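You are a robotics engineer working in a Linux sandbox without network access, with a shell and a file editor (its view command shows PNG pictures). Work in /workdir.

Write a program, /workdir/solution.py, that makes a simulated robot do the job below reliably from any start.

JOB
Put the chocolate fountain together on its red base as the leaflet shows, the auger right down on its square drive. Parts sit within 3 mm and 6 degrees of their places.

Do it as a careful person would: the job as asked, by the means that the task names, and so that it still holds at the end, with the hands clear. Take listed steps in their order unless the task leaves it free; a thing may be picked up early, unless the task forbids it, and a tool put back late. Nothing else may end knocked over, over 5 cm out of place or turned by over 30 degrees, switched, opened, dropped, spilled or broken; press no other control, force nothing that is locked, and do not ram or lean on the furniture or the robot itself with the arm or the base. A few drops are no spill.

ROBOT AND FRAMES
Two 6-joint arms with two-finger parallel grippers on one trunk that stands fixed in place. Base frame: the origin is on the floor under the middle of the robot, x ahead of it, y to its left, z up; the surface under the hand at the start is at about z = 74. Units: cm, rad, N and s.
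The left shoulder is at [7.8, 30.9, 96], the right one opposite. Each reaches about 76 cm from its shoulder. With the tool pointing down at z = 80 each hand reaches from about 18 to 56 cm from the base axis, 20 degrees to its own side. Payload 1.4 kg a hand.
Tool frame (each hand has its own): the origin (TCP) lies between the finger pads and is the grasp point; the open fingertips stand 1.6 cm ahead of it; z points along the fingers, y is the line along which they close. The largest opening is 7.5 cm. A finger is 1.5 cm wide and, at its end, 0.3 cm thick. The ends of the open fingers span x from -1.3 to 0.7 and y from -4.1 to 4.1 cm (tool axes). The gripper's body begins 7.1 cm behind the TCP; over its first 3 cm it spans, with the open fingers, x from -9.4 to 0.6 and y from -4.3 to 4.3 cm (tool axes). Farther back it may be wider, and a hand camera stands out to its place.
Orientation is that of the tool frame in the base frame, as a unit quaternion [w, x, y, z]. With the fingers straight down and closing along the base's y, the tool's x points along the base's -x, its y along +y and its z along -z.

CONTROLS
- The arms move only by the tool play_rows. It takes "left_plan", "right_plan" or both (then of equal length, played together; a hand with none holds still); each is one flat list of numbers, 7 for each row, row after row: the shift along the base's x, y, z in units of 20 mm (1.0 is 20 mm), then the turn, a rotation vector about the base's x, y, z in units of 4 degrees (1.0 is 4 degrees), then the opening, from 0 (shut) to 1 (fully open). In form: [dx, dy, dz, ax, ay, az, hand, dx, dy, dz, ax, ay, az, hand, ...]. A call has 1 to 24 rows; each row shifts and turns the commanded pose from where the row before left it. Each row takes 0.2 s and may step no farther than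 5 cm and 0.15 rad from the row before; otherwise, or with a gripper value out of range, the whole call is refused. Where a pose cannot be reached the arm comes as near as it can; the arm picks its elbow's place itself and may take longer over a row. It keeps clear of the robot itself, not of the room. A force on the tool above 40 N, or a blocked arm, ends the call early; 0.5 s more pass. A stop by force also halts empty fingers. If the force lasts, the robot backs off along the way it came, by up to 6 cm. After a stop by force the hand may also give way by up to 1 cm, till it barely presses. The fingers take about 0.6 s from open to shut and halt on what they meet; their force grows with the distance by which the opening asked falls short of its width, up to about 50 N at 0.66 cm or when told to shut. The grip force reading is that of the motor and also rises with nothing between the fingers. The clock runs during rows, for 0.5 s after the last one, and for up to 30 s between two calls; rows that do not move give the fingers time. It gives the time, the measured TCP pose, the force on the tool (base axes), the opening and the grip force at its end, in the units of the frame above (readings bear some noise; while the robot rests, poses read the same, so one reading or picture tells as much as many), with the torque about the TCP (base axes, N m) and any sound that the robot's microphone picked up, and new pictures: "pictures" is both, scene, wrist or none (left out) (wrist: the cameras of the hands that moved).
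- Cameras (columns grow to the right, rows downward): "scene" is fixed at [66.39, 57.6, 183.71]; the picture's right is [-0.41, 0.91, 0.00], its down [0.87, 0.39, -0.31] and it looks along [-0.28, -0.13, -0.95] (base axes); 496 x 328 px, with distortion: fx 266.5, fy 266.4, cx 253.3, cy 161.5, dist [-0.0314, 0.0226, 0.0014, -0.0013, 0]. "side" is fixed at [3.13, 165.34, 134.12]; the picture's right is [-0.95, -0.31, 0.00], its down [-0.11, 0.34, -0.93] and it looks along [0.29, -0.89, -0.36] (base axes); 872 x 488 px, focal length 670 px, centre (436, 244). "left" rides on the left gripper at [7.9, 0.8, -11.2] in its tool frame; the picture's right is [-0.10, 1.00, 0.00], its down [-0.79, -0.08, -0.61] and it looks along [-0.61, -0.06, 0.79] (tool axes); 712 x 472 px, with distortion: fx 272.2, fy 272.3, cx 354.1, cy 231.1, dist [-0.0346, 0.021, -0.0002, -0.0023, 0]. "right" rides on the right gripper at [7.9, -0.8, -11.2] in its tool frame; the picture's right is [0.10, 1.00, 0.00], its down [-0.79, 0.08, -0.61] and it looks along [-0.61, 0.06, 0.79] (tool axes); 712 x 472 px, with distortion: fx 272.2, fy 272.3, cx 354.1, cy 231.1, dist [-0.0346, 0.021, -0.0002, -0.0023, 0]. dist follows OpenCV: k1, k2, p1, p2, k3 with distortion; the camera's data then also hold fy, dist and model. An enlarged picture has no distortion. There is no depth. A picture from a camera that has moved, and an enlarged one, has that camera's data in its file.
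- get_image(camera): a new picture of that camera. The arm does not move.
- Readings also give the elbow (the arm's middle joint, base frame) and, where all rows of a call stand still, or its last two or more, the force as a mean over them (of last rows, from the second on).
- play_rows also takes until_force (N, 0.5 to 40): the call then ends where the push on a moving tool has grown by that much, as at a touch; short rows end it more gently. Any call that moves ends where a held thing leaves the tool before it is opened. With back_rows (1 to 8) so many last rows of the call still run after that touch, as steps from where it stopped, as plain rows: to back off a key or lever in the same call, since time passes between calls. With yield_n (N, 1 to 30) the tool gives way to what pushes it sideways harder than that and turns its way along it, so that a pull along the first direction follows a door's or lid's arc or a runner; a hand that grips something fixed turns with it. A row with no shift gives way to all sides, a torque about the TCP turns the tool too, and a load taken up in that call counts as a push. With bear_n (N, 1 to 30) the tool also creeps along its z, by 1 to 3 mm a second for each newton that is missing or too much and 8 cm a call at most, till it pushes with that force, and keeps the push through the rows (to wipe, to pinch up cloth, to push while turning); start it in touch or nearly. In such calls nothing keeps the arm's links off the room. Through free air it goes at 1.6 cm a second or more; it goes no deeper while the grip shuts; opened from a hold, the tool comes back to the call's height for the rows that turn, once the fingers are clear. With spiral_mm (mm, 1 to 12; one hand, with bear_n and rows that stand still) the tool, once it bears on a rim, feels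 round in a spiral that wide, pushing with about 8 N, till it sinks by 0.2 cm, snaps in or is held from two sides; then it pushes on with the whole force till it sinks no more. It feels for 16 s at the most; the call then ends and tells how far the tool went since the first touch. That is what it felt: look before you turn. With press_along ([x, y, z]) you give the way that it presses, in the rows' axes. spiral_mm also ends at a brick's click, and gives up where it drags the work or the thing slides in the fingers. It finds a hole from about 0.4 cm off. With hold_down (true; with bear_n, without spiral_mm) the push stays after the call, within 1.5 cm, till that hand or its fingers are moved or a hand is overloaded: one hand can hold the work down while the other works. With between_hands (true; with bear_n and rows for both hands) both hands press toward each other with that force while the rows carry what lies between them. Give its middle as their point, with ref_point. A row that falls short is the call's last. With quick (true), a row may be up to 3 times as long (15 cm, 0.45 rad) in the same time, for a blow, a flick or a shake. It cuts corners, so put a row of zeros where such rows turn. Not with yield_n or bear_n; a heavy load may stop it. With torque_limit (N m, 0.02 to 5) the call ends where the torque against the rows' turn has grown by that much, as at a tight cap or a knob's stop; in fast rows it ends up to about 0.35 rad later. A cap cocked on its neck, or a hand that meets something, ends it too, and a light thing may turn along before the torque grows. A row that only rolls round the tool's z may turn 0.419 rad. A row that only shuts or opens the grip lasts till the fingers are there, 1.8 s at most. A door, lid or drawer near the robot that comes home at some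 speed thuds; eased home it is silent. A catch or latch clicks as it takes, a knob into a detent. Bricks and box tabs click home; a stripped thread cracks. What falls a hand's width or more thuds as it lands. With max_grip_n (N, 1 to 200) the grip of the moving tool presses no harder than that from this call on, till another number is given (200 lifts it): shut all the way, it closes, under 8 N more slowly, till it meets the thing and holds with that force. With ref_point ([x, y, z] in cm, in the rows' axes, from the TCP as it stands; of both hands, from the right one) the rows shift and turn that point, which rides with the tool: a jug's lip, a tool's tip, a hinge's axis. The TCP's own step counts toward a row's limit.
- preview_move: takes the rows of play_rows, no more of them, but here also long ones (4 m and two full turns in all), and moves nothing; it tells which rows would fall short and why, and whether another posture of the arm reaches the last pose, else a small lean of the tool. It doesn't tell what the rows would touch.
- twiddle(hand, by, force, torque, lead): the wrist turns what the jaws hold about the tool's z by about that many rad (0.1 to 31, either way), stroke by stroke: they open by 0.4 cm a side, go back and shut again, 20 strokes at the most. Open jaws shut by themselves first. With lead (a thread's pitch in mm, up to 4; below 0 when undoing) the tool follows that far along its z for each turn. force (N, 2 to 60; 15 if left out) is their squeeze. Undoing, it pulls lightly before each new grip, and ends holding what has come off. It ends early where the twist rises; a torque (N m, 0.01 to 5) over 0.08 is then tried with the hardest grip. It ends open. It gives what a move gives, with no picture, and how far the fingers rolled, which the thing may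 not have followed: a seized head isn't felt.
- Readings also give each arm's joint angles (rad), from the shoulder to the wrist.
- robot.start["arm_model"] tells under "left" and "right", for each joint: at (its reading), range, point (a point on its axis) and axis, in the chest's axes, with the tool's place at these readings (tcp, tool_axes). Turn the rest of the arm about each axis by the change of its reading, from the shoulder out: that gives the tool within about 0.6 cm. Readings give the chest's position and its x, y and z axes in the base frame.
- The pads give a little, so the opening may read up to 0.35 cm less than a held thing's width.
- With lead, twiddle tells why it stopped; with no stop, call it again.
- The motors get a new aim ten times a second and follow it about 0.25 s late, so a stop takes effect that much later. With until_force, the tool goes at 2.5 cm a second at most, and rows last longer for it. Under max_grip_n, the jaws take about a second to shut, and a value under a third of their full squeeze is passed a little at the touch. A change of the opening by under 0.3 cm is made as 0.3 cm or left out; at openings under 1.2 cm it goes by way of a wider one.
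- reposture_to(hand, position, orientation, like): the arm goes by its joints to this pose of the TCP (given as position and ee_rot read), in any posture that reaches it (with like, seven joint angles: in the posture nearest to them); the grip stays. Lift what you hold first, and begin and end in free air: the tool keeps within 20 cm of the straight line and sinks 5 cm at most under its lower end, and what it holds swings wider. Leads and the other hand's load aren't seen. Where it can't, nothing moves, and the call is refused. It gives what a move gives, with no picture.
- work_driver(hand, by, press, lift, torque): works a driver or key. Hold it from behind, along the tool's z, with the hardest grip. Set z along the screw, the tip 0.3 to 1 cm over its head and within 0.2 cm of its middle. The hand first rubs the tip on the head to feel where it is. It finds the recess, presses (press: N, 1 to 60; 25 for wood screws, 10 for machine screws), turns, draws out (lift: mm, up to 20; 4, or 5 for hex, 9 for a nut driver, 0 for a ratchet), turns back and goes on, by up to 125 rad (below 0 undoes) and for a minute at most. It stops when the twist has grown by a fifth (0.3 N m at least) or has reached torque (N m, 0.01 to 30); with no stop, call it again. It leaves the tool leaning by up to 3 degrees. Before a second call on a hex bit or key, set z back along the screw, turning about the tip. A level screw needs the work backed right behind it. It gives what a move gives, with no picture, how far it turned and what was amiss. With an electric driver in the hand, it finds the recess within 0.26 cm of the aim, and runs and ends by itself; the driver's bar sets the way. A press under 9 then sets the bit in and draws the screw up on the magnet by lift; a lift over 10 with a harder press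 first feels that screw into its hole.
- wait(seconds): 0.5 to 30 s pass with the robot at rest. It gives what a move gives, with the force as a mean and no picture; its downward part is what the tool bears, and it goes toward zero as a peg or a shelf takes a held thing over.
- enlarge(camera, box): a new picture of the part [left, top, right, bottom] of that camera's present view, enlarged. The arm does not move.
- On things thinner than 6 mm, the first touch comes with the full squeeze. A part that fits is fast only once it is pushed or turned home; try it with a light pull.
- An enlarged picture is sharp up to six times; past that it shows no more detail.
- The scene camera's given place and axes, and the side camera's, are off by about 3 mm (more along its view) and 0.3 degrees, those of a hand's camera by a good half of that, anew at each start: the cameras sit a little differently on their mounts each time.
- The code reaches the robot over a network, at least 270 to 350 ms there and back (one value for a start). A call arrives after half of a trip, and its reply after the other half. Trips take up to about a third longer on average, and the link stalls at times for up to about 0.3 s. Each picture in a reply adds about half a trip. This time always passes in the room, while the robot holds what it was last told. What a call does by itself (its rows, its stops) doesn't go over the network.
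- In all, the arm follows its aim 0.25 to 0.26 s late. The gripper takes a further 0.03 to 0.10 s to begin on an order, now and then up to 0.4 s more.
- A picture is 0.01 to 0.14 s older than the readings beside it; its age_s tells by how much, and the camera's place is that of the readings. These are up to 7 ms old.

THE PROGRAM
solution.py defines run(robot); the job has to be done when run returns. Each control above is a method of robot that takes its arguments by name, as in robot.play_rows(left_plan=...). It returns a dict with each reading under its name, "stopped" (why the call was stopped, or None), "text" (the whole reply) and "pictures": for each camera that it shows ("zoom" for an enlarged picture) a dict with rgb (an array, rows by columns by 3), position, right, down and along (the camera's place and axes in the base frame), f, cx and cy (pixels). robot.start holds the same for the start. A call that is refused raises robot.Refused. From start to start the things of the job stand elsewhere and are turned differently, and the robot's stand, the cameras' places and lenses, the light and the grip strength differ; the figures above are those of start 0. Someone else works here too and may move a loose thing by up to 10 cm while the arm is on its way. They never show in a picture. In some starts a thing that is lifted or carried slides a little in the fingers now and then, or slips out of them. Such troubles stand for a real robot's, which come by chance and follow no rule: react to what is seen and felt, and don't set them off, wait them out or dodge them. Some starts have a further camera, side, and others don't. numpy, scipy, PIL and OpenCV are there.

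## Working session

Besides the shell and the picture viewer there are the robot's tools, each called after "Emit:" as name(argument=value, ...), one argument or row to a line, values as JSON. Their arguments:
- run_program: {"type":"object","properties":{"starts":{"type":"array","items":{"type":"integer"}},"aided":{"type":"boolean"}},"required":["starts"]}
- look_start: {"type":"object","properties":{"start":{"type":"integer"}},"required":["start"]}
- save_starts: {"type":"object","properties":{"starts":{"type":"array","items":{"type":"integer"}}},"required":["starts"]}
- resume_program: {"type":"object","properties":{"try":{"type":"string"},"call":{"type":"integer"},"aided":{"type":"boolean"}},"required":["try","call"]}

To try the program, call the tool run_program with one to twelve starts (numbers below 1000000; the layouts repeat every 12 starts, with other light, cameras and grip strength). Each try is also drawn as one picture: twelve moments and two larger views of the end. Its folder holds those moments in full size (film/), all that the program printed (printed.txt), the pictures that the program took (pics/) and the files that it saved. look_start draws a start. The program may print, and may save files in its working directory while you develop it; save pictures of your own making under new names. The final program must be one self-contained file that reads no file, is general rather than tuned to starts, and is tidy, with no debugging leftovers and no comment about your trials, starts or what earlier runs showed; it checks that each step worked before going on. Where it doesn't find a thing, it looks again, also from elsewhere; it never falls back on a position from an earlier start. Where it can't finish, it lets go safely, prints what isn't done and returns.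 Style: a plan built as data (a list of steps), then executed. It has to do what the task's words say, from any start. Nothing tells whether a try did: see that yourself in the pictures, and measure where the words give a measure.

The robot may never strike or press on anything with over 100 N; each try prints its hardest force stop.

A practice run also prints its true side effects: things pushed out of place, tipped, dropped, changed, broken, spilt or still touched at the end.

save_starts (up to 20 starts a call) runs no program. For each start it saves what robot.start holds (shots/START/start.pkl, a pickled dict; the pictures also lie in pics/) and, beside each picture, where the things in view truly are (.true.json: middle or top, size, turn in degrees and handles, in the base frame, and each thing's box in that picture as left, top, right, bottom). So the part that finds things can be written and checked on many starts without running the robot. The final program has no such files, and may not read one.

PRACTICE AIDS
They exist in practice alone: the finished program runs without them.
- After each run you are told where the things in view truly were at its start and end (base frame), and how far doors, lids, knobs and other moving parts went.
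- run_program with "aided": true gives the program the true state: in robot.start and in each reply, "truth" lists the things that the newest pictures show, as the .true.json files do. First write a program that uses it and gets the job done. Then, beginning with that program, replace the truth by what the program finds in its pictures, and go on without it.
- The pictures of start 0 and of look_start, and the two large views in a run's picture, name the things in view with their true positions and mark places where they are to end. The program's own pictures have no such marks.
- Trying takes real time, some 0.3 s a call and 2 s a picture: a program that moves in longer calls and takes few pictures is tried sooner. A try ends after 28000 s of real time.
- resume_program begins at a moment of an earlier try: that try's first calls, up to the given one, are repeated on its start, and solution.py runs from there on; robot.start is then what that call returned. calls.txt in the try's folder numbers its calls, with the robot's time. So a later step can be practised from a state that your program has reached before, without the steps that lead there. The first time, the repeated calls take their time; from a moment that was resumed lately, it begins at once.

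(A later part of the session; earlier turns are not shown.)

```bash
cd /workdir; cat src/a_geometry.py src/b_shapes.py src/d_plan.py src/z_run.py
```

```text
from collections import namedtuple
from contextlib import suppress
from copy import copy
from functools import cached_property, partial
from itertools import product

import cv2
import numpy as np
from scipy.sparse.csgraph import dijkstra
from scipy.spatial import ConvexHull
from scipy.spatial.transform import Rotation

UP = np.array([0.0, 0.0, 1.0])
DEG = np.pi / 180
TABLE = 74.0


# ---------------------------------------------------------------- geometry

def unit(v):
    return v / np.maximum(np.linalg.norm(v, axis=-1, keepdims=True), 1e-12)


def rot(v):
    """Matrix of a rotation vector."""
    return cv2.Rodrigues(np.asarray(v, float))[0]


def rotvec(R):
    return Rotation.from_matrix(R).as_rotvec()


def swing(a, b):
    """The smallest rotation that takes direction a to direction b."""
    axis = np.cross(a, b)
    return rot(unit(axis) * np.arctan2(np.linalg.norm(axis), a @ b))


def wrap(angle, period=2 * np.pi):
    return (angle + period / 2) % period - period / 2


def pose(p=(0, 0, 0), R=None):
    T = np.eye(4)
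    T[:3, 3] = p
    if R is not None:
        T[:3, :3] = R
    return T


def inv(T):
    return pose(-T[:3, :3].T @ T[:3, 3], T[:3, :3].T)


def apply(T, points):
    return np.asarray(points, float) @ T[:3, :3].T + T[:3, 3]


def apply_each(poses, points):
    return points @ poses[:, :3, :3].swapaxes(1, 2) + poses[:, None, :3, 3]


def about(point, R):
    """The motion that turns by R about a point."""
    return pose(point - R @ point, R)


def shifted(T, by):
    T = np.array(T)
    T[..., :3, 3] += by
    return T


def spun(angles):
    """Turns about the z axis, as poses."""
    return np.array([pose(R=rot(angle * UP)) for angle in np.atleast_1d(angles)])


def circle(radius, count=12):
    return radius * spun(np.arange(count) * 2 * np.pi / count)[:, :3, 0]


def twisted(twist, point):
    """The motion of a twist (a shift and a rotation vector) about a point."""
    return shifted(about(point, rot(twist[3:])), twist[:3])


def lever(point, pivot):
    """The matrix that restates a twist about a point as one about a pivot."""
    L = np.eye(6)
    L[:3, 3:] = np.cross(np.eye(3), pivot - point).T
    return L


def spread(shift=0.0, turn=0.0):
    """The covariance of a twist, from standard deviations in cm and degrees."""
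    return np.diag(np.r_[np.broadcast_to(shift, 3), np.broadcast_to(turn, 3) * DEG] ** 2)


def lean(T):
    """Angle between the z axis of a pose and the vertical."""
    return np.arccos(np.clip(T[2, 2], -1, 1))


def yaw(T):
    return np.arctan2(T[1, 0] - T[0, 1], T[0, 0] + T[1, 1])


# ------------------------------------------------------------------ shapes

class Shape:
    """A turned part: a closed profile of (radius, height, shows an edge)."""

    def __init__(self, profile):
        table = np.array(profile, float)
        self.r, self.z, self.crease = table[:, 0], table[:, 1], table[:, 2] > 0
        self.dr, self.dz = np.roll(self.r, -1) - self.r, np.roll(self.z, -1) - self.z
        self.radius, self.height = self.r.max(), self.z.max()

    def edges(self, eye, step):
        """Points and tangents of the rings and outlines that an eye might see."""
        points, tangents = [], []
        for r, z in zip(self.r[self.crease], self.z[self.crease]):
            a = np.linspace(0, 2 * np.pi, max(12, int(2 * np.pi * r / step)), endpoint=False)
            points.append(np.c_[r * np.cos(a), r * np.sin(a), np.full(len(a), z)])
            tangents.append(np.c_[-np.sin(a), np.cos(a), 0 * a])
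        off_axis, bearing = max(np.hypot(eye[0], eye[1]), 1e-6), np.arctan2(eye[1], eye[0])
        for r, z, dr, dz in zip(self.r, self.z, self.dr, self.dz):
            cosine = (dz * r - dr * (z - eye[2])) / (dz * off_axis) if dz > 0 else 2
            count = int(round(np.hypot(dr, dz) / step))
            if abs(cosine) < 1 and count:
                share = (np.arange(count)[:, None] + 0.5) / count
                for a in bearing + np.array([-1, 1]) * np.arccos(cosine):
                    line = np.array([dr * np.cos(a), dr * np.sin(a), dz])
                    points.append([r * np.cos(a), r * np.sin(a), z] + share * line)
                    tangents.append(np.tile(unit(line), (count, 1)))
        return np.vstack(points), np.vstack(tangents)

    def hides(self, eye, points):
        """Which points the part covers, as seen from the eye."""
        hidden = np.zeros(len(points), bool)
        way = unit(eye - points)
        reach = np.linalg.norm(eye - points, axis=1)
        middle = np.array([0, 0, self.height / 2]) - points
        along = np.clip((middle * way).sum(1), 0, reach)
        near = (np.linalg.norm(middle - along[:, None] * way, axis=1)
                < np.hypot(self.radius, self.height / 2) + 0.1)
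        q, d, reach = points[near], way[near], reach[near, None]
        dd, qd, qq = ((u[:, :2] * v[:, :2]).sum(1)[:, None] for u, v in ((d, d), (q, d), (q, q)))
        level = self.dz * self.r - self.dr * self.z
        u, v = level + self.dr * q[:, 2:], self.dr * d[:, 2:]
        a, b, c = self.dz ** 2 * dd - v * v, self.dz ** 2 * qd - u * v, self.dz ** 2 * qq - u * u
        a = np.where(abs(a) < 1e-12, 1e-12, a)
        square = b * b - a * c
        root = np.sqrt(np.maximum(square, 0))
        for t in ((-b - root) / a, (-b + root) / a):
            r, z = np.sqrt(np.maximum(dd * t * t + 2 * qd * t + qq, 0)), q[:, 2:] + t * d[:, 2:]
            share = (((r - self.r) * self.dr + (z - self.z) * self.dz)
                     / (self.dr ** 2 + self.dz ** 2))
            hidden[near] |= ((square > -1e-9) & (t > 0.06) & (t < reach) & (share >= 0)
                             & (share <= 1)
                             & (abs(self.dz * r - self.dr * z - level) < 1e-3)).any(1)
        return hidden

    def distance(self, points):
        r = np.hypot(points[:, :1], points[:, 1:2]) - self.r
        z = points[:, 2:] - self.z
        share = np.clip((r * self.dr + z * self.dz) / (self.dr ** 2 + self.dz ** 2), 0, 1)
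        return np.hypot(r - share * self.dr, z - share * self.dz).min(1)


class Solid:
    """A convex body, given by its corners."""

    def __init__(self, corners):
        self.planes = ConvexHull(corners).equations + [0, 0, 0, 0.02]

    def hides(self, eye, points):
        start = self.planes[:, :3] @ eye + self.planes[:, 3]
        slope = (points - eye) @ self.planes[:, :3].T
        share = -start / np.where(abs(slope) < 1e-9, 1e-9, slope)
        enter = np.where(slope < 0, share, 0).max(1)
        leave = np.where(slope >= 0, share, 1).min(1)
        return np.maximum(enter, 0) < np.minimum(leave, 1)

    def distance(self, points):
        return (points @ self.planes[:, :3].T + self.planes[:, 3]).max(1)


class Post(Solid):
    """A post with four sides, through levels of (half length, half width, height)."""

    def __init__(self, levels):
        rings = np.array([[(x, y, z), (-x, y, z), (-x, -y, z), (x, -y, z)] for x, y, z in levels])
        super().__init__(rings.reshape(-1, 3))
        self.lines = [*zip(rings.reshape(-1, 3), np.roll(rings, 1, 1).reshape(-1, 3)),
                      *zip(rings[:-1].reshape(-1, 3), rings[1:].reshape(-1, 3))]
        self.radius, self.height = np.hypot(*rings[0, 0, :2]), rings[-1, 0, 2]

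    def edges(self, eye, step):
        points, tangents = [], []
        for a, b in self.lines:
            count = int(round(np.linalg.norm(b - a) / step))
            points.append(a + (np.arange(count)[:, None] + 0.5) / max(count, 1) * (b - a))
            tangents.append(np.tile(unit(b - a), (count, 1)))
        return np.vstack(points), np.vstack(tangents)


class Flight:
    """The winding blade of a screw."""

    def __init__(self, radius, bottom, pitch, turns, thickness):
        self.radius, self.bottom, self.pitch = radius, bottom, pitch
        self.turns, self.thickness = turns, thickness
        self.height = bottom + pitch * turns

    def edges(self, eye, step):
        turn = np.linspace(0, self.turns, int(2 * np.pi * self.radius * self.turns / step / 2))
        a = 2 * np.pi * turn
        rim = np.c_[self.radius * np.cos(a), self.radius * np.sin(a),
                    self.bottom + self.pitch * turn]
        way = unit(np.c_[-rim[:, 1], rim[:, 0], np.full(len(a), self.pitch / 2 / np.pi)])
        return (np.vstack([rim + self.thickness / 2 * UP, rim - self.thickness / 2 * UP]),
                np.vstack([way, way]))

    def hides(self, eye, points):
        q = points[:, None] + unit(eye - points)[:, None] * np.arange(0.08, 4, 0.12)[:, None]
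        rise = (q[..., 2] - self.bottom) / self.pitch
        off = wrap(rise - np.arctan2(q[..., 1], q[..., 0]) / (2 * np.pi), 1)
        return ((np.hypot(q[..., 0], q[..., 1]) < self.radius - 0.02)
                & (abs(off) * self.pitch < 0.42 * self.thickness)
                & (rise - off > 0) & (rise - off < self.turns)).any(1)


class Balls:
    """Some balls that stand for an arm."""

    def __init__(self, centres, radii):
        self.centres, self.radii = centres, radii

    def hides(self, eye, points):
        way, out = unit(points - eye), self.centres - eye
        along = way @ out.T
        return (((out ** 2).sum(1) - along ** 2 < self.radii ** 2) & (along > 0)
                & (along < np.linalg.norm(points - eye, axis=1)[:, None])).any(1)


class Group:
    """Several shapes as one."""

    def __init__(self, *pieces):
        self.pieces = pieces
        self.radius = max(piece.radius for piece in pieces)
        self.height = max(piece.height for piece in pieces)

    def edges(self, eye, step):
        return [np.vstack(both) for both in zip(*(p.edges(eye, step) for p in self.pieces))]

    def hides(self, eye, points):
        return np.any([piece.hides(eye, points) for piece in self.pieces], 0)


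def tier(rim, collar, bulge):
    return Shape([(rim - 0.3, 0, 0), (rim, 0, 1), (rim - 0.2, 0.5, 1),
                  ((rim + collar) / 2, bulge, 0), (collar, 2.0, 1), (collar, 3.2, 1),
                  (collar - 0.3, 3.2, 1), (collar - 0.3, 1.7, 0)])


SHAPES = {
    "base": Shape([(0, 0, 0), (7.3, 0, 0), (7.3, 0.4, 0), (7.65, 0.5, 0), (7.65, 1.0, 0),
                   (6.65, 6.1, 0), (6.45, 6.65, 0), (6.0, 6.95, 0), (5.6, 7.0, 1),
                   (0.75, 7.0, 1), (0.75, 8.55, 0), (0.6, 8.7, 0), (0, 8.7, 0)]),
    "bowl": Shape([(0.8, 0, 0), (5.25, 0, 1), (8.97, 2.85, 1), (8.97, 4.1, 1), (8.62, 4.1, 1),
                   (8.62, 2.72, 1), (5.2, 0.4, 1), (1.65, 0.4, 1), (1.65, 1.65, 1),
                   (1.5, 1.8, 1), (0.8, 1.8, 1)]),
    "tower": Shape([(1.85, 0, 0), (2.4, 0, 1), (2.4, 5.6, 1), (2.15, 5.7, 0), (2.15, 8.75, 1),
                    (1.9, 8.85, 0), (1.9, 11.8, 1), (1.65, 11.9, 0), (1.65, 15.3, 0),
                    (1.58, 15.4, 1), (1.44, 15.4, 1), (1.44, 1.8, 0), (1.75, 1.6, 0)]),
    "large": tier(6.7, 2.55, 1.6),
    "middle": tier(5.5, 2.3, 1.37),
    "small": tier(4.3, 2.05, 1.2),
    "crown": Shape([(1.75, 0, 0), (2.05, 0, 1), (2.05, 1.1, 1), (2.7, 2.7, 1), (2.45, 2.7, 1),
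                    (1.25, 1.5, 1), (1.25, 1.1, 0), (1.75, 1.1, 0)]),
    "auger": Group(Post([(0.8, 0.8, 0), (0.8, 0.8, 1.45)]),
                   Shape([(0, 1.45, 0), (1.0, 1.45, 1), (1.0, 1.75, 1), (0.52, 1.75, 0),
                          (0.52, 16.3, 0), (0.44, 16.4, 1), (0, 16.4, 0)]),
                   Flight(1.2, 2.4, 2.1, 5, 0.2)),
    "drive": Post([(0.4, 0.4, 0.05), (0.4, 0.4, 1.0), (0.16, 0.16, 1.48)]),
    "board": Post([(9.93, 3.43, 0.95), (9.93, 3.43, 1.0)]),
}

# The room that each thing takes up; the base's includes its knob, wherever that points.
BULK = {
    **SHAPES,
    "base": Shape([(0, 0, 0), (7.7, 0, 0), (9.2, 2, 0), (9.2, 4.6, 0), (6.2, 7, 0), (0.75, 7, 0),
                   (0.75, 8.7, 0), (0, 8.7, 0)]),
    "auger": Shape([(0, 0, 0), (1.2, 0, 0), (1.2, 13, 0), (0.52, 13, 0), (0.52, 16.4, 0),
                    (0, 16.4, 0)]),
    "board": Post([(10, 3.5, 0), (10, 3.5, 1.0), (7, 1.8, 2.6)]),
}


# ---------------------------------------------------------------- the plan

# A grip: a point of the part, the point between the fingers that goes there, the part's width
# at that point, the hand's tilts from the part's axis (the most favoured first) and its rolls.
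Grip = namedtuple("Grip", "point touch width tilts rolls", defaults=[(0,)])
CORNER, PAD, TIP = (0.7, 0, 1.6), (-0.2, 0, 0.5), (0, 0, 1.1)

# A step: the part, what it goes on, the height of its foot over the base's when it is home and
# at the narrow places on the way down (with the leeway there), the grips for fitting it, spare
# grips that will do for moving it about the table and, for a square fit, the turns to try.
Step = namedtuple("Step", "part onto seat gates grips spares twists", defaults=[[], ()])

PLAN = [
    Step("bowl", "base", 7.0, [(10.0, 0.13)],
         [Grip(0.65 * UP, CORNER, 3.3, (38, 44, 30, 50, 20, 56))]),
    Step("auger", "bowl", 8.8, [(10.0, 0.12)],
         [Grip(14.9 * UP, PAD, 1.04, (32, 25, 40, 15, 48, 56, 5)),
          Grip(14.6 * UP, TIP, 1.04, (58, 66, 75))],
         [Grip(14.4 * UP, TIP, 1.04, (90, -90, 115, -115, -65)),
          *(Grip(z * UP, TIP, 2.2, (90, -90, 60, -60, 120, -120)) for z in (11, 7.5, 4))],
         twists=(0, 0, 0, 7, -7, 0, 15, -15, 23, -23, 31, -31, 39, -39)),
    Step("tower", "bowl", 7.4, [(25.2, 0.35), (8.8, 0.13)],
         [Grip(10.6 * UP, PAD, 3.8, (45, 51, 38, 57, 65, 75))],
         [Grip(7.2 * UP, PAD, 4.3, (90, -90, 120, -120, -60))]),
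    Step("large", "tower", 11.3, [(25.2, 0.4), (14.5, 0.1)],
         [Grip(2.25 * UP, CORNER, 5.1, (54, 58, 45, 30, 15))]),
    Step("middle", "tower", 14.45, [(25.2, 0.4), (17.55, 0.1)],
         [Grip(2.25 * UP, CORNER, 4.6, (45, 52, 38, 58, 25, 10))]),
    Step("small", "tower", 17.5, [(25.2, 0.4), (21.1, 0.1)],
         [Grip(2.25 * UP, CORNER, 4.1, (45, 52, 38, 56, 60, 25, 10))]),
    Step("crown", "tower", 21.7, [(25.2, 0.4), (22.8, 0.1)],
         [Grip(2.7 * UP, PAD, 5.4, (42, 48, 34, 54, 22, 10, 65))],
         [Grip((-2.1, 0, 1.95), (0, 0, 1.45), 0.65, (38, 44, 50, 55, 60, 65, 70), (90, -90)),
          Grip(0.6 * UP, TIP, 4.1, (-124, 130, -130, 90, -90))]),
]
STEPS = {step.part: step for step in PLAN}

# How parts lie on their sides: the height of the middle of the foot, and the tilt.
SIDE = {"auger": (1.2, 90), "tower": (2.83, 94.4), "crown": (2.0, 76.5)}
UPRIGHT = spun(0)


def lying(name, by):
    height, tilt = SIDE[name]
    return spun(np.arange(0, 360, by) * DEG) @ pose(height * UP, rot([0, tilt * DEG, 0]))


def middle_of(name, T):
    return apply(T, SHAPES[name].height / 2 * UP)


# -------------------------------------------------------------- the whole job

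def detours(job, steps):
    """The moves for parts that might not go straight to their places when their turn comes."""
    for step in steps:
        prospect, T = Prospect(job.arms, step, job.poses), job.poses[step.part]
        risk = prospect.worst(T)
        if risk > prospect.least + 6:
            choice, spot = prospect.detour(job.world.ground, due=step is steps[0])
            if choice.cost < HOPELESS and (prospect.direct(T).cost == np.inf
                                           or max(choice.cost, prospect.worst(spot)) < risk):
                yield step, choice, spot


def attempt(job, steps):
    """One go at the first of some steps, from whatever state the things are in."""
    step = steps[0]
    job.find()
    arm = next((arm for arm in job.arms if arm.load), None)
    if arm and (arm.load != step.part or seating_turn(arm, step, job.poses)[0] == np.inf
                or any(detours(job, steps[1:]))):
        job.put_away(arm)
    if not (arm and arm.load):
        for moved, choice, spot in detours(job, steps):
            job.take(moved, choice)
            job.set_down(choice.arm, spot)
        arm = job.fetch(step)
    job.seat(arm, step)


def carry_out(job, steps):
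    """Do the first of some steps, trying again after setbacks."""
    for arm in job.arms:
        arm.shunned.clear()
    for _ in range(12):
        try:
            return attempt(job, steps)
        except Setback as setback:
            print(f"{steps[0].part}: {setback}")
            if isinstance(setback, Lost):
                job.world.lose(setback.name, setback.last)
    raise Stuck("too many setbacks")


def clear_hands(job):
    """Put down whatever is still held, and swing the arms aside."""
    for arm in job.arms:
        for way in job.put_away, job.put_away, job.release:
            with suppress(Setback):
                if arm.load:
                    way(arm)
    for arm in job.arms * 2:
        with suppress(Setback):
            job.park(arm)


def run(robot):
    job, steps = Job(robot), list(PLAN)
    try:
        while steps:
            carry_out(job, steps)
            steps.pop(0)
    except (Stuck, robot.Refused) as reason:
        print(f"Not fitted: {', '.join(step.part for step in steps)} ({reason})")
    clear_hands(job)
```

```bash
cd /workdir; cat src/c_vision.py
```

```text
# ------------------------------------------------------------------ vision

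def gripper_solids(width):
    """The pieces of a gripper that block its camera's view, in the tool's frame."""
    half = width / 2
    corners = [(0.8, 0.45, 1.75), (-0.9, 0.45, 1.75), (0.8, 2.65, -5.9), (-6.5, 2.65, -5.9)]
    fingers = [Solid([(x, side * (half + y), z) for x, thick, z in corners for y in (-0.08, thick)])
               for side in (-1, 1)]
    body = Solid([(x, y, z) for x in (-9.4, 0.8) for y in (-5, 5) for z in (-20, -5.85)])
    rail = Solid([(x, y, z) for x in (-9.4, 0.8) for y in (-half - 2.7, half + 2.7)
                  for z in (-7.5, -5.85)])
    return fingers + [body, rail]


def camera_pose(picture):
    axes = np.array([picture["right"], picture["down"], picture["along"]], float).T
    return pose(picture["position"], Rotation.from_matrix(axes).as_matrix())


class View:
    """A picture without distortion, with the camera's pose and what rides in front of it."""

    BINS = 8

    def __init__(self, picture):
        self.pose, self.riders = camera_pose(picture), []
        self.f = float(picture["f"])
        self.centre = np.array([picture["cx"], picture["cy"]], float) - 0.5
        image = picture["rgb"].astype(np.float32)
        self.size = np.array(image.shape[1::-1])
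        valid = np.ones(image.shape[:2], np.float32)
        if picture.get("dist") is not None:
            (cx, cy), f = self.centre, self.f
            source = np.array([[f, 0, cx], [0, picture.get("fy", f), cy], [0, 0, 1]])
            target = np.array([[f, 0, cx], [0, f, cy], [0, 0, 1]])
            maps = cv2.initUndistortRectifyMap(source, np.array(picture["dist"], float), None,
                                               target, tuple(map(int, self.size)), cv2.CV_32FC1)
            image = cv2.remap(image, *maps, cv2.INTER_CUBIC, borderMode=cv2.BORDER_REPLICATE)
            valid = cv2.remap(valid, *maps, cv2.INTER_LINEAR)
        self.valid = cv2.erode((valid > 0.9).astype(np.uint8), np.ones((5, 5), np.uint8),
                               borderValue=0) > 0
        self.image = cv2.GaussianBlur(16 * np.sqrt(np.clip(image, 0, 255) + 12), (0, 0), 0.6)
        across = np.linalg.norm(self.image[:, 2:] - self.image[:, :-2], axis=2)
        self.grain = 1.2 + 0.75 * float(np.percentile(across, 40))

    @property
    def eye(self):
        return self.pose[:3, 3]

    def cover(self, shape, T):
        """Note something that stands in the way; it keeps its place in the picture."""
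        self.riders.append((shape, inv(self.pose) @ T))

    def project(self, points):
        q = (np.asarray(points, float) - self.eye) @ self.pose[:3, :3]
        return self.centre + self.f * q[..., :2] / np.maximum(q[..., 2:], 1e-3)

    def pixel(self, points):
        """Row and column of the nearest pixel to each point."""
        at = np.round(np.clip(self.project(points), 0, self.size - 1)).astype(int)
        return at[..., 1], at[..., 0]

    def shows(self, points):
        return self.valid[self.pixel(points)] & ((points - self.eye) @ self.pose[:3, 2] > 1)

    def plain(self, points, others):
        """Which points are in the picture and covered by none of some placed parts."""
        keep = self.shows(points)
        for shape, T in [*others, *((s, self.pose @ T) for s, T in self.riders)]:
            if keep.any():
                back = inv(T)
                keep[keep] = ~shape.hides(apply(back, self.eye), apply(back, points[keep]))
        return keep

    def uncovered(self, others):
        """A mask of the pixels that are well clear of some placed parts."""
        pixels = np.dstack(np.meshgrid(*(np.arange(1, size, 3) for size in self.size)))
        rays = np.dstack([(pixels - self.centre) / self.f, np.ones(pixels.shape[:2])])
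        mask = self.plain(apply(self.pose, 200 * rays.reshape(-1, 3)), others)
        mask = cv2.resize(mask.reshape(rays.shape[:2]).astype(np.uint8), self.valid.shape[::-1])
        return cv2.erode(mask, np.ones((5, 5), np.uint8))

    def tints(self, points):
        """Which points show the table's green, and which the brown of wood."""
        red, green, blue = np.moveaxis(self.image[self.pixel(points)], -1, 0)
        return (green > red + 1) & (green > blue + 1), (red > green + 14) & (green > blue + 18)

    def bins(self, normals):
        angles = np.arctan2(normals[:, 1], normals[:, 0])
        return np.round(angles / np.pi * self.BINS).astype(int) % self.BINS

    @cached_property
    def edge_maps(self):
        """For each direction, how clearly an edge runs across it at each pixel (0 to 1)."""
        smooth = cv2.GaussianBlur(self.image, (0, 0), 0.8)
        gx, gy = (cv2.Sobel(smooth, -1, *order) / 4 for order in ((1, 0), (0, 1)))
        xx, xy, yy = (gx * gx).sum(2), (gx * gy).sum(2), (gy * gy).sum(2)
        angles = (np.arange(self.BINS) * np.pi / self.BINS).astype(np.float32)
        power = [np.sqrt(np.maximum(c * c * xx + 2 * c * s * xy + s * s * yy, 0))
                 for c, s in zip(np.cos(angles), np.sin(angles))]
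        maps = []
        for k in range(self.BINS):
            clear = np.maximum(power[k] - 1.6 * power[(k + self.BINS // 2) % self.BINS], 0)
            clear = clear * clear / (clear * clear + (2 * self.grain) ** 2) * self.valid
            maps.append(cv2.GaussianBlur(clear.astype(np.float32), (0, 0), 0.9))
        return np.array(maps)

    @cached_property
    def loose_maps(self):
        """The same, forgiving a pixel's error."""
        return np.array([cv2.dilate(plane, np.ones((3, 3), np.uint8)) for plane in self.edge_maps])

    def find_edges(self, pixels, normals, reach):
        """Offsets and weights of the edges along each normal."""
        steps = np.arange(-reach - 1.5, reach + 1.6, 0.5)
        tangents = normals[:, ::-1] * [1, -1]
        line = pixels[:, None] + steps[None, :, None] * normals[:, None]
        profile = sum(cv2.remap(self.image, (line + k * tangents[:, None]).astype(np.float32),
                                None, cv2.INTER_LINEAR, borderMode=cv2.BORDER_REPLICATE)
                      for k in (-1.3, 0, 1.3)) / 3
        slope = np.linalg.norm(profile[:, 3:] - profile[:, :-3], axis=2)
        left, mid, right = slope[:, :-2], slope[:, 1:-1], slope[:, 2:]
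        peak = (mid > left) & (mid >= right)
        offsets = (steps[1:-4] + 0.75
                   + 0.25 * (left - right) / np.minimum(left + right - 2 * mid, -1e-6) * peak)
        return offsets, peak * mid ** 3 / (mid ** 3 + (1.6 * self.grain) ** 3)


def outline(view, parts, others=(), most=600):
    """Points and tangents of those edges of some placed parts that are in plain view."""
    points, tangents = [], []
    for shape, T in parts:
        eye = apply(inv(T), view.eye)
        distance = np.linalg.norm(eye - [0, 0, shape.height / 2])
        p, t = shape.edges(eye, max(0.04, 3 * distance / view.f))
        points.append(apply(T, p))
        tangents.append(t @ T[:3, :3].T)
    points, tangents = np.vstack(points), np.vstack(tangents)
    keep = np.flatnonzero(view.shows(points))
    keep = keep[::1 + len(keep) // (2 * most)]
    keep = keep[view.plain(points[keep], [*parts, *others])]
    return points[keep], tangents[keep]


def in_picture(view, points, tangents):
    """Pixels and normals of an outline."""
    pixels = view.project(points)
    return pixels, unit(view.project(points + 0.01 * tangents) - pixels)[:, ::-1] * [1, -1]


def best_shifts(view, pixels, normals, reach, count):
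    """The picture shifts under which an outline lies best on the picture's edges."""
    side = 2 * reach + 1
    total = np.zeros((side, side), np.float32)
    for (x, y), k in zip(np.round(pixels).astype(int) - reach, view.bins(normals)):
        patch = view.edge_maps[k, max(y, 0):max(y + side, 0), max(x, 0):max(x + side, 0)]
        top, left = max(-y, 0), max(-x, 0)
        total[top:top + patch.shape[0], left:left + patch.shape[1]] += patch
    ys, xs = np.nonzero(total >= cv2.dilate(total, np.ones((5, 5), np.uint8)))
    order = np.argsort(-total[ys, xs])[:count]
    return [(total[ys[i], xs[i]] / len(pixels), np.array([xs[i], ys[i]]) - reach) for i in order]


class Fit:
    """The rigid motion that lays the edges of some placed parts on a picture's edges.

    The motion is a twist about the first part's origin, and the prior is its covariance.
    Support is the share of the outline that the picture bears out.
    """

    FEWEST = 15

    def __init__(self, view, parts, prior, others=()):
        self.view, self.start, self.others = view, list(parts), list(others)
        self.pivot = self.start[0][1][:3, 3]
        self.prior = self.doubt = prior + 1e-10 * np.eye(6)
        self.stiffness = np.linalg.inv(self.prior)
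        self.twist, self.support, self.count = np.zeros(6), 0.0, 0

    @property
    def motion(self):
        return twisted(self.twist, self.pivot)

    @property
    def parts(self):
        motion = self.motion
        return [(shape, motion @ T) for shape, T in self.start]

    @property
    def pose(self):
        return self.motion @ self.start[0][1]

    @property
    def merit(self):
        surprise = self.twist @ self.stiffness @ self.twist
        return self.support * min(1, self.count / 40) - 0.003 * surprise

    def slopes(self, points):
        """Derivative of each point's pixel by the twist."""
        view = self.view
        q = (points - view.eye) @ view.pose[:3, :3]
        by_shift = view.f / q[:, 2, None, None] * (
            view.pose[:3, :2].T - (q[:, :2] / q[:, 2:])[:, :, None] * view.pose[:3, 2])
        arm = points - self.pivot - self.twist[:3]
        return np.concatenate([by_shift, np.cross(arm[:, None], by_shift)], 2)

    def pull(self, points, normals, pixels, weigh):
        """Move the outline toward the edges that weigh() chooses beside some pixels."""
        own = apply(inv(self.motion), points)
        for _ in range(4):
            moved = apply(self.motion, own)
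            gap, weight = weigh(((pixels - self.view.project(moved)) * normals).sum(1))
            slope = np.einsum("ni,nij->nj", normals, self.slopes(moved))
            weighted = slope.T * weight * min(1.0, 120 / len(points))
            self.doubt = np.linalg.inv(weighted @ slope + self.stiffness)
            self.twist = self.twist + self.doubt @ (weighted @ gap - self.stiffness @ self.twist)

    def refine(self, widths=(2.5, 1.6, 1.0, 0.7)):
        for width in widths:
            points, tangents = outline(self.view, self.parts, self.others)
            self.count, self.support = len(points), 0.0
            if self.count < self.FEWEST:
                break
            pixels, normals = in_picture(self.view, points, tangents)
            offsets, strength = self.view.find_edges(pixels, normals, np.ceil(2.5 * width))

            def weigh(moved):
                gaps = offsets + moved[:, None]
                liking = strength * np.exp(-0.5 * (gaps / width) ** 2)
                best = np.arange(len(gaps)), liking.argmax(1)
                self.support = float(liking[best].mean())
                return gaps[best], liking[best] / width ** 2

            self.pull(points, normals, pixels, weigh)
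        return self

    def search(self, tries=3):
        """Look for the parts all over the prior's spread, then refine."""
        view, seeds = self.view, []
        points, _ = outline(view, self.parts, self.others, most=150)
        if len(points) < self.FEWEST:
            return self
        slope = self.slopes(points)
        middle = slope.mean(0)
        scatter = middle @ self.prior @ middle.T
        reach = int(np.clip(3 * np.sqrt(np.linalg.eigvalsh(scatter)[-1]), 3, 150))
        gain = self.prior @ middle.T @ np.linalg.inv(scatter + 1e-6 * np.eye(2))
        values, vectors = np.linalg.eigh(self.prior - gain @ middle @ self.prior)
        root = vectors * np.sqrt(np.maximum(values, 0))
        _, blur, ways = np.linalg.svd(slope.reshape(-1, 6) @ root / np.sqrt(len(points)),
                                      full_matrices=False)
        ranges = [np.linspace(-2, 2, 2 * int(min(most, b / 1.2)) + 1) * (b >= 1.2)
                  for b, most in zip(blur, (4, 2))]
        for a, b in product(*ranges):
            self.twist = root @ (a * ways[0] + b * ways[1])
            points, tangents = outline(view, self.parts, self.others, most=150)
            if len(points) >= self.FEWEST:
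                pixels, normals = in_picture(view, points, tangents)
                seeds += [(score, self.twist, points, normals, pixels + shift)
                          for score, shift in best_shifts(view, pixels, normals, reach, 2)]
        self.twist = np.zeros(6)
        best = copy(self).refine()
        for _, twist, *outlined in sorted(seeds, key=lambda seed: -seed[0])[:tries]:
            trial = copy(self)
            trial.twist = twist
            trial.pull(*outlined, lambda gap: (gap, np.full(len(gap), 0.2)))
            best = max(best, trial.refine(), key=lambda fit: fit.merit)
        return best


def table_spots(view, centre, reach):
    """Points of the table round a centre, a few pixels apart."""
    ticks = np.arange(-reach, reach, 2.6 * np.linalg.norm(view.eye - [*centre[:2], TABLE]) / view.f)
    spots = np.array([(*centre[:2] + way, TABLE) for way in product(ticks, ticks)])
    return spots[view.shows(spots)]


def scan(view, maps, parts, spots):
    """Slide the middle of some parts over spots: (score, shift) of each cell's best place."""
    shape, T = parts[0]
    shifts = (spots - apply(T, shape.height / 2 * UP)) * [1, 1, 0]
    side = 0.12 * np.linalg.norm(view.eye - spots.mean(0))
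    patches, cells = (np.floor(spots * count / side) @ [1000, 1, 0] for count in (1, 3))
    found = []
    for patch in np.unique(patches):
        near = shifts[patches == patch]
        shift = near.mean(0)
        points, tangents = outline(view, [(s, shifted(T, shift)) for s, T in parts], most=70)
        if len(points) >= Fit.FEWEST:
            bins = view.bins(in_picture(view, points, tangents)[1])
            at = view.pixel(points + (near - shift)[:, None])
            scores = maps[(bins, *at)].sum(1) / (len(points) + 5)
            order = np.argsort(-scores)
            best = order[np.unique(cells[patches == patch][order], return_index=True)[1]]
            found += zip(scores[best], near[best])
    return found


def scan_for_board(view, spots):
    """(score, pose) of the places where a board's worth of wood has green on both sides."""
    spots = spots[view.tints(spots + circle(2.5, 4)[:, None] + UP)[1].any(0)][:, None]
    inside = [(x, y, 1) for x in np.linspace(-9, 9, 7) for y in (-2.6, 2.6)]
    side = [(x, 4.7, 0) for x in np.linspace(-9, 9, 6)] + [(-11.4, 2, 0), (11.4, 2, 0)]
    found = []
    for turn in spun(np.arange(0, 180, 4) * DEG) if len(spots) else ():
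        left, right = (view.tints(spots + way * apply(turn, side))[0].mean(1) for way in (-1, 1))
        scores = view.tints(spots + apply(turn, inside))[1].mean(1) * np.sqrt(left * right)
        if scores.max() > 0.3:
            found.append((scores.max(), shifted(turn, spots[scores.argmax(), 0])))
    return found
```

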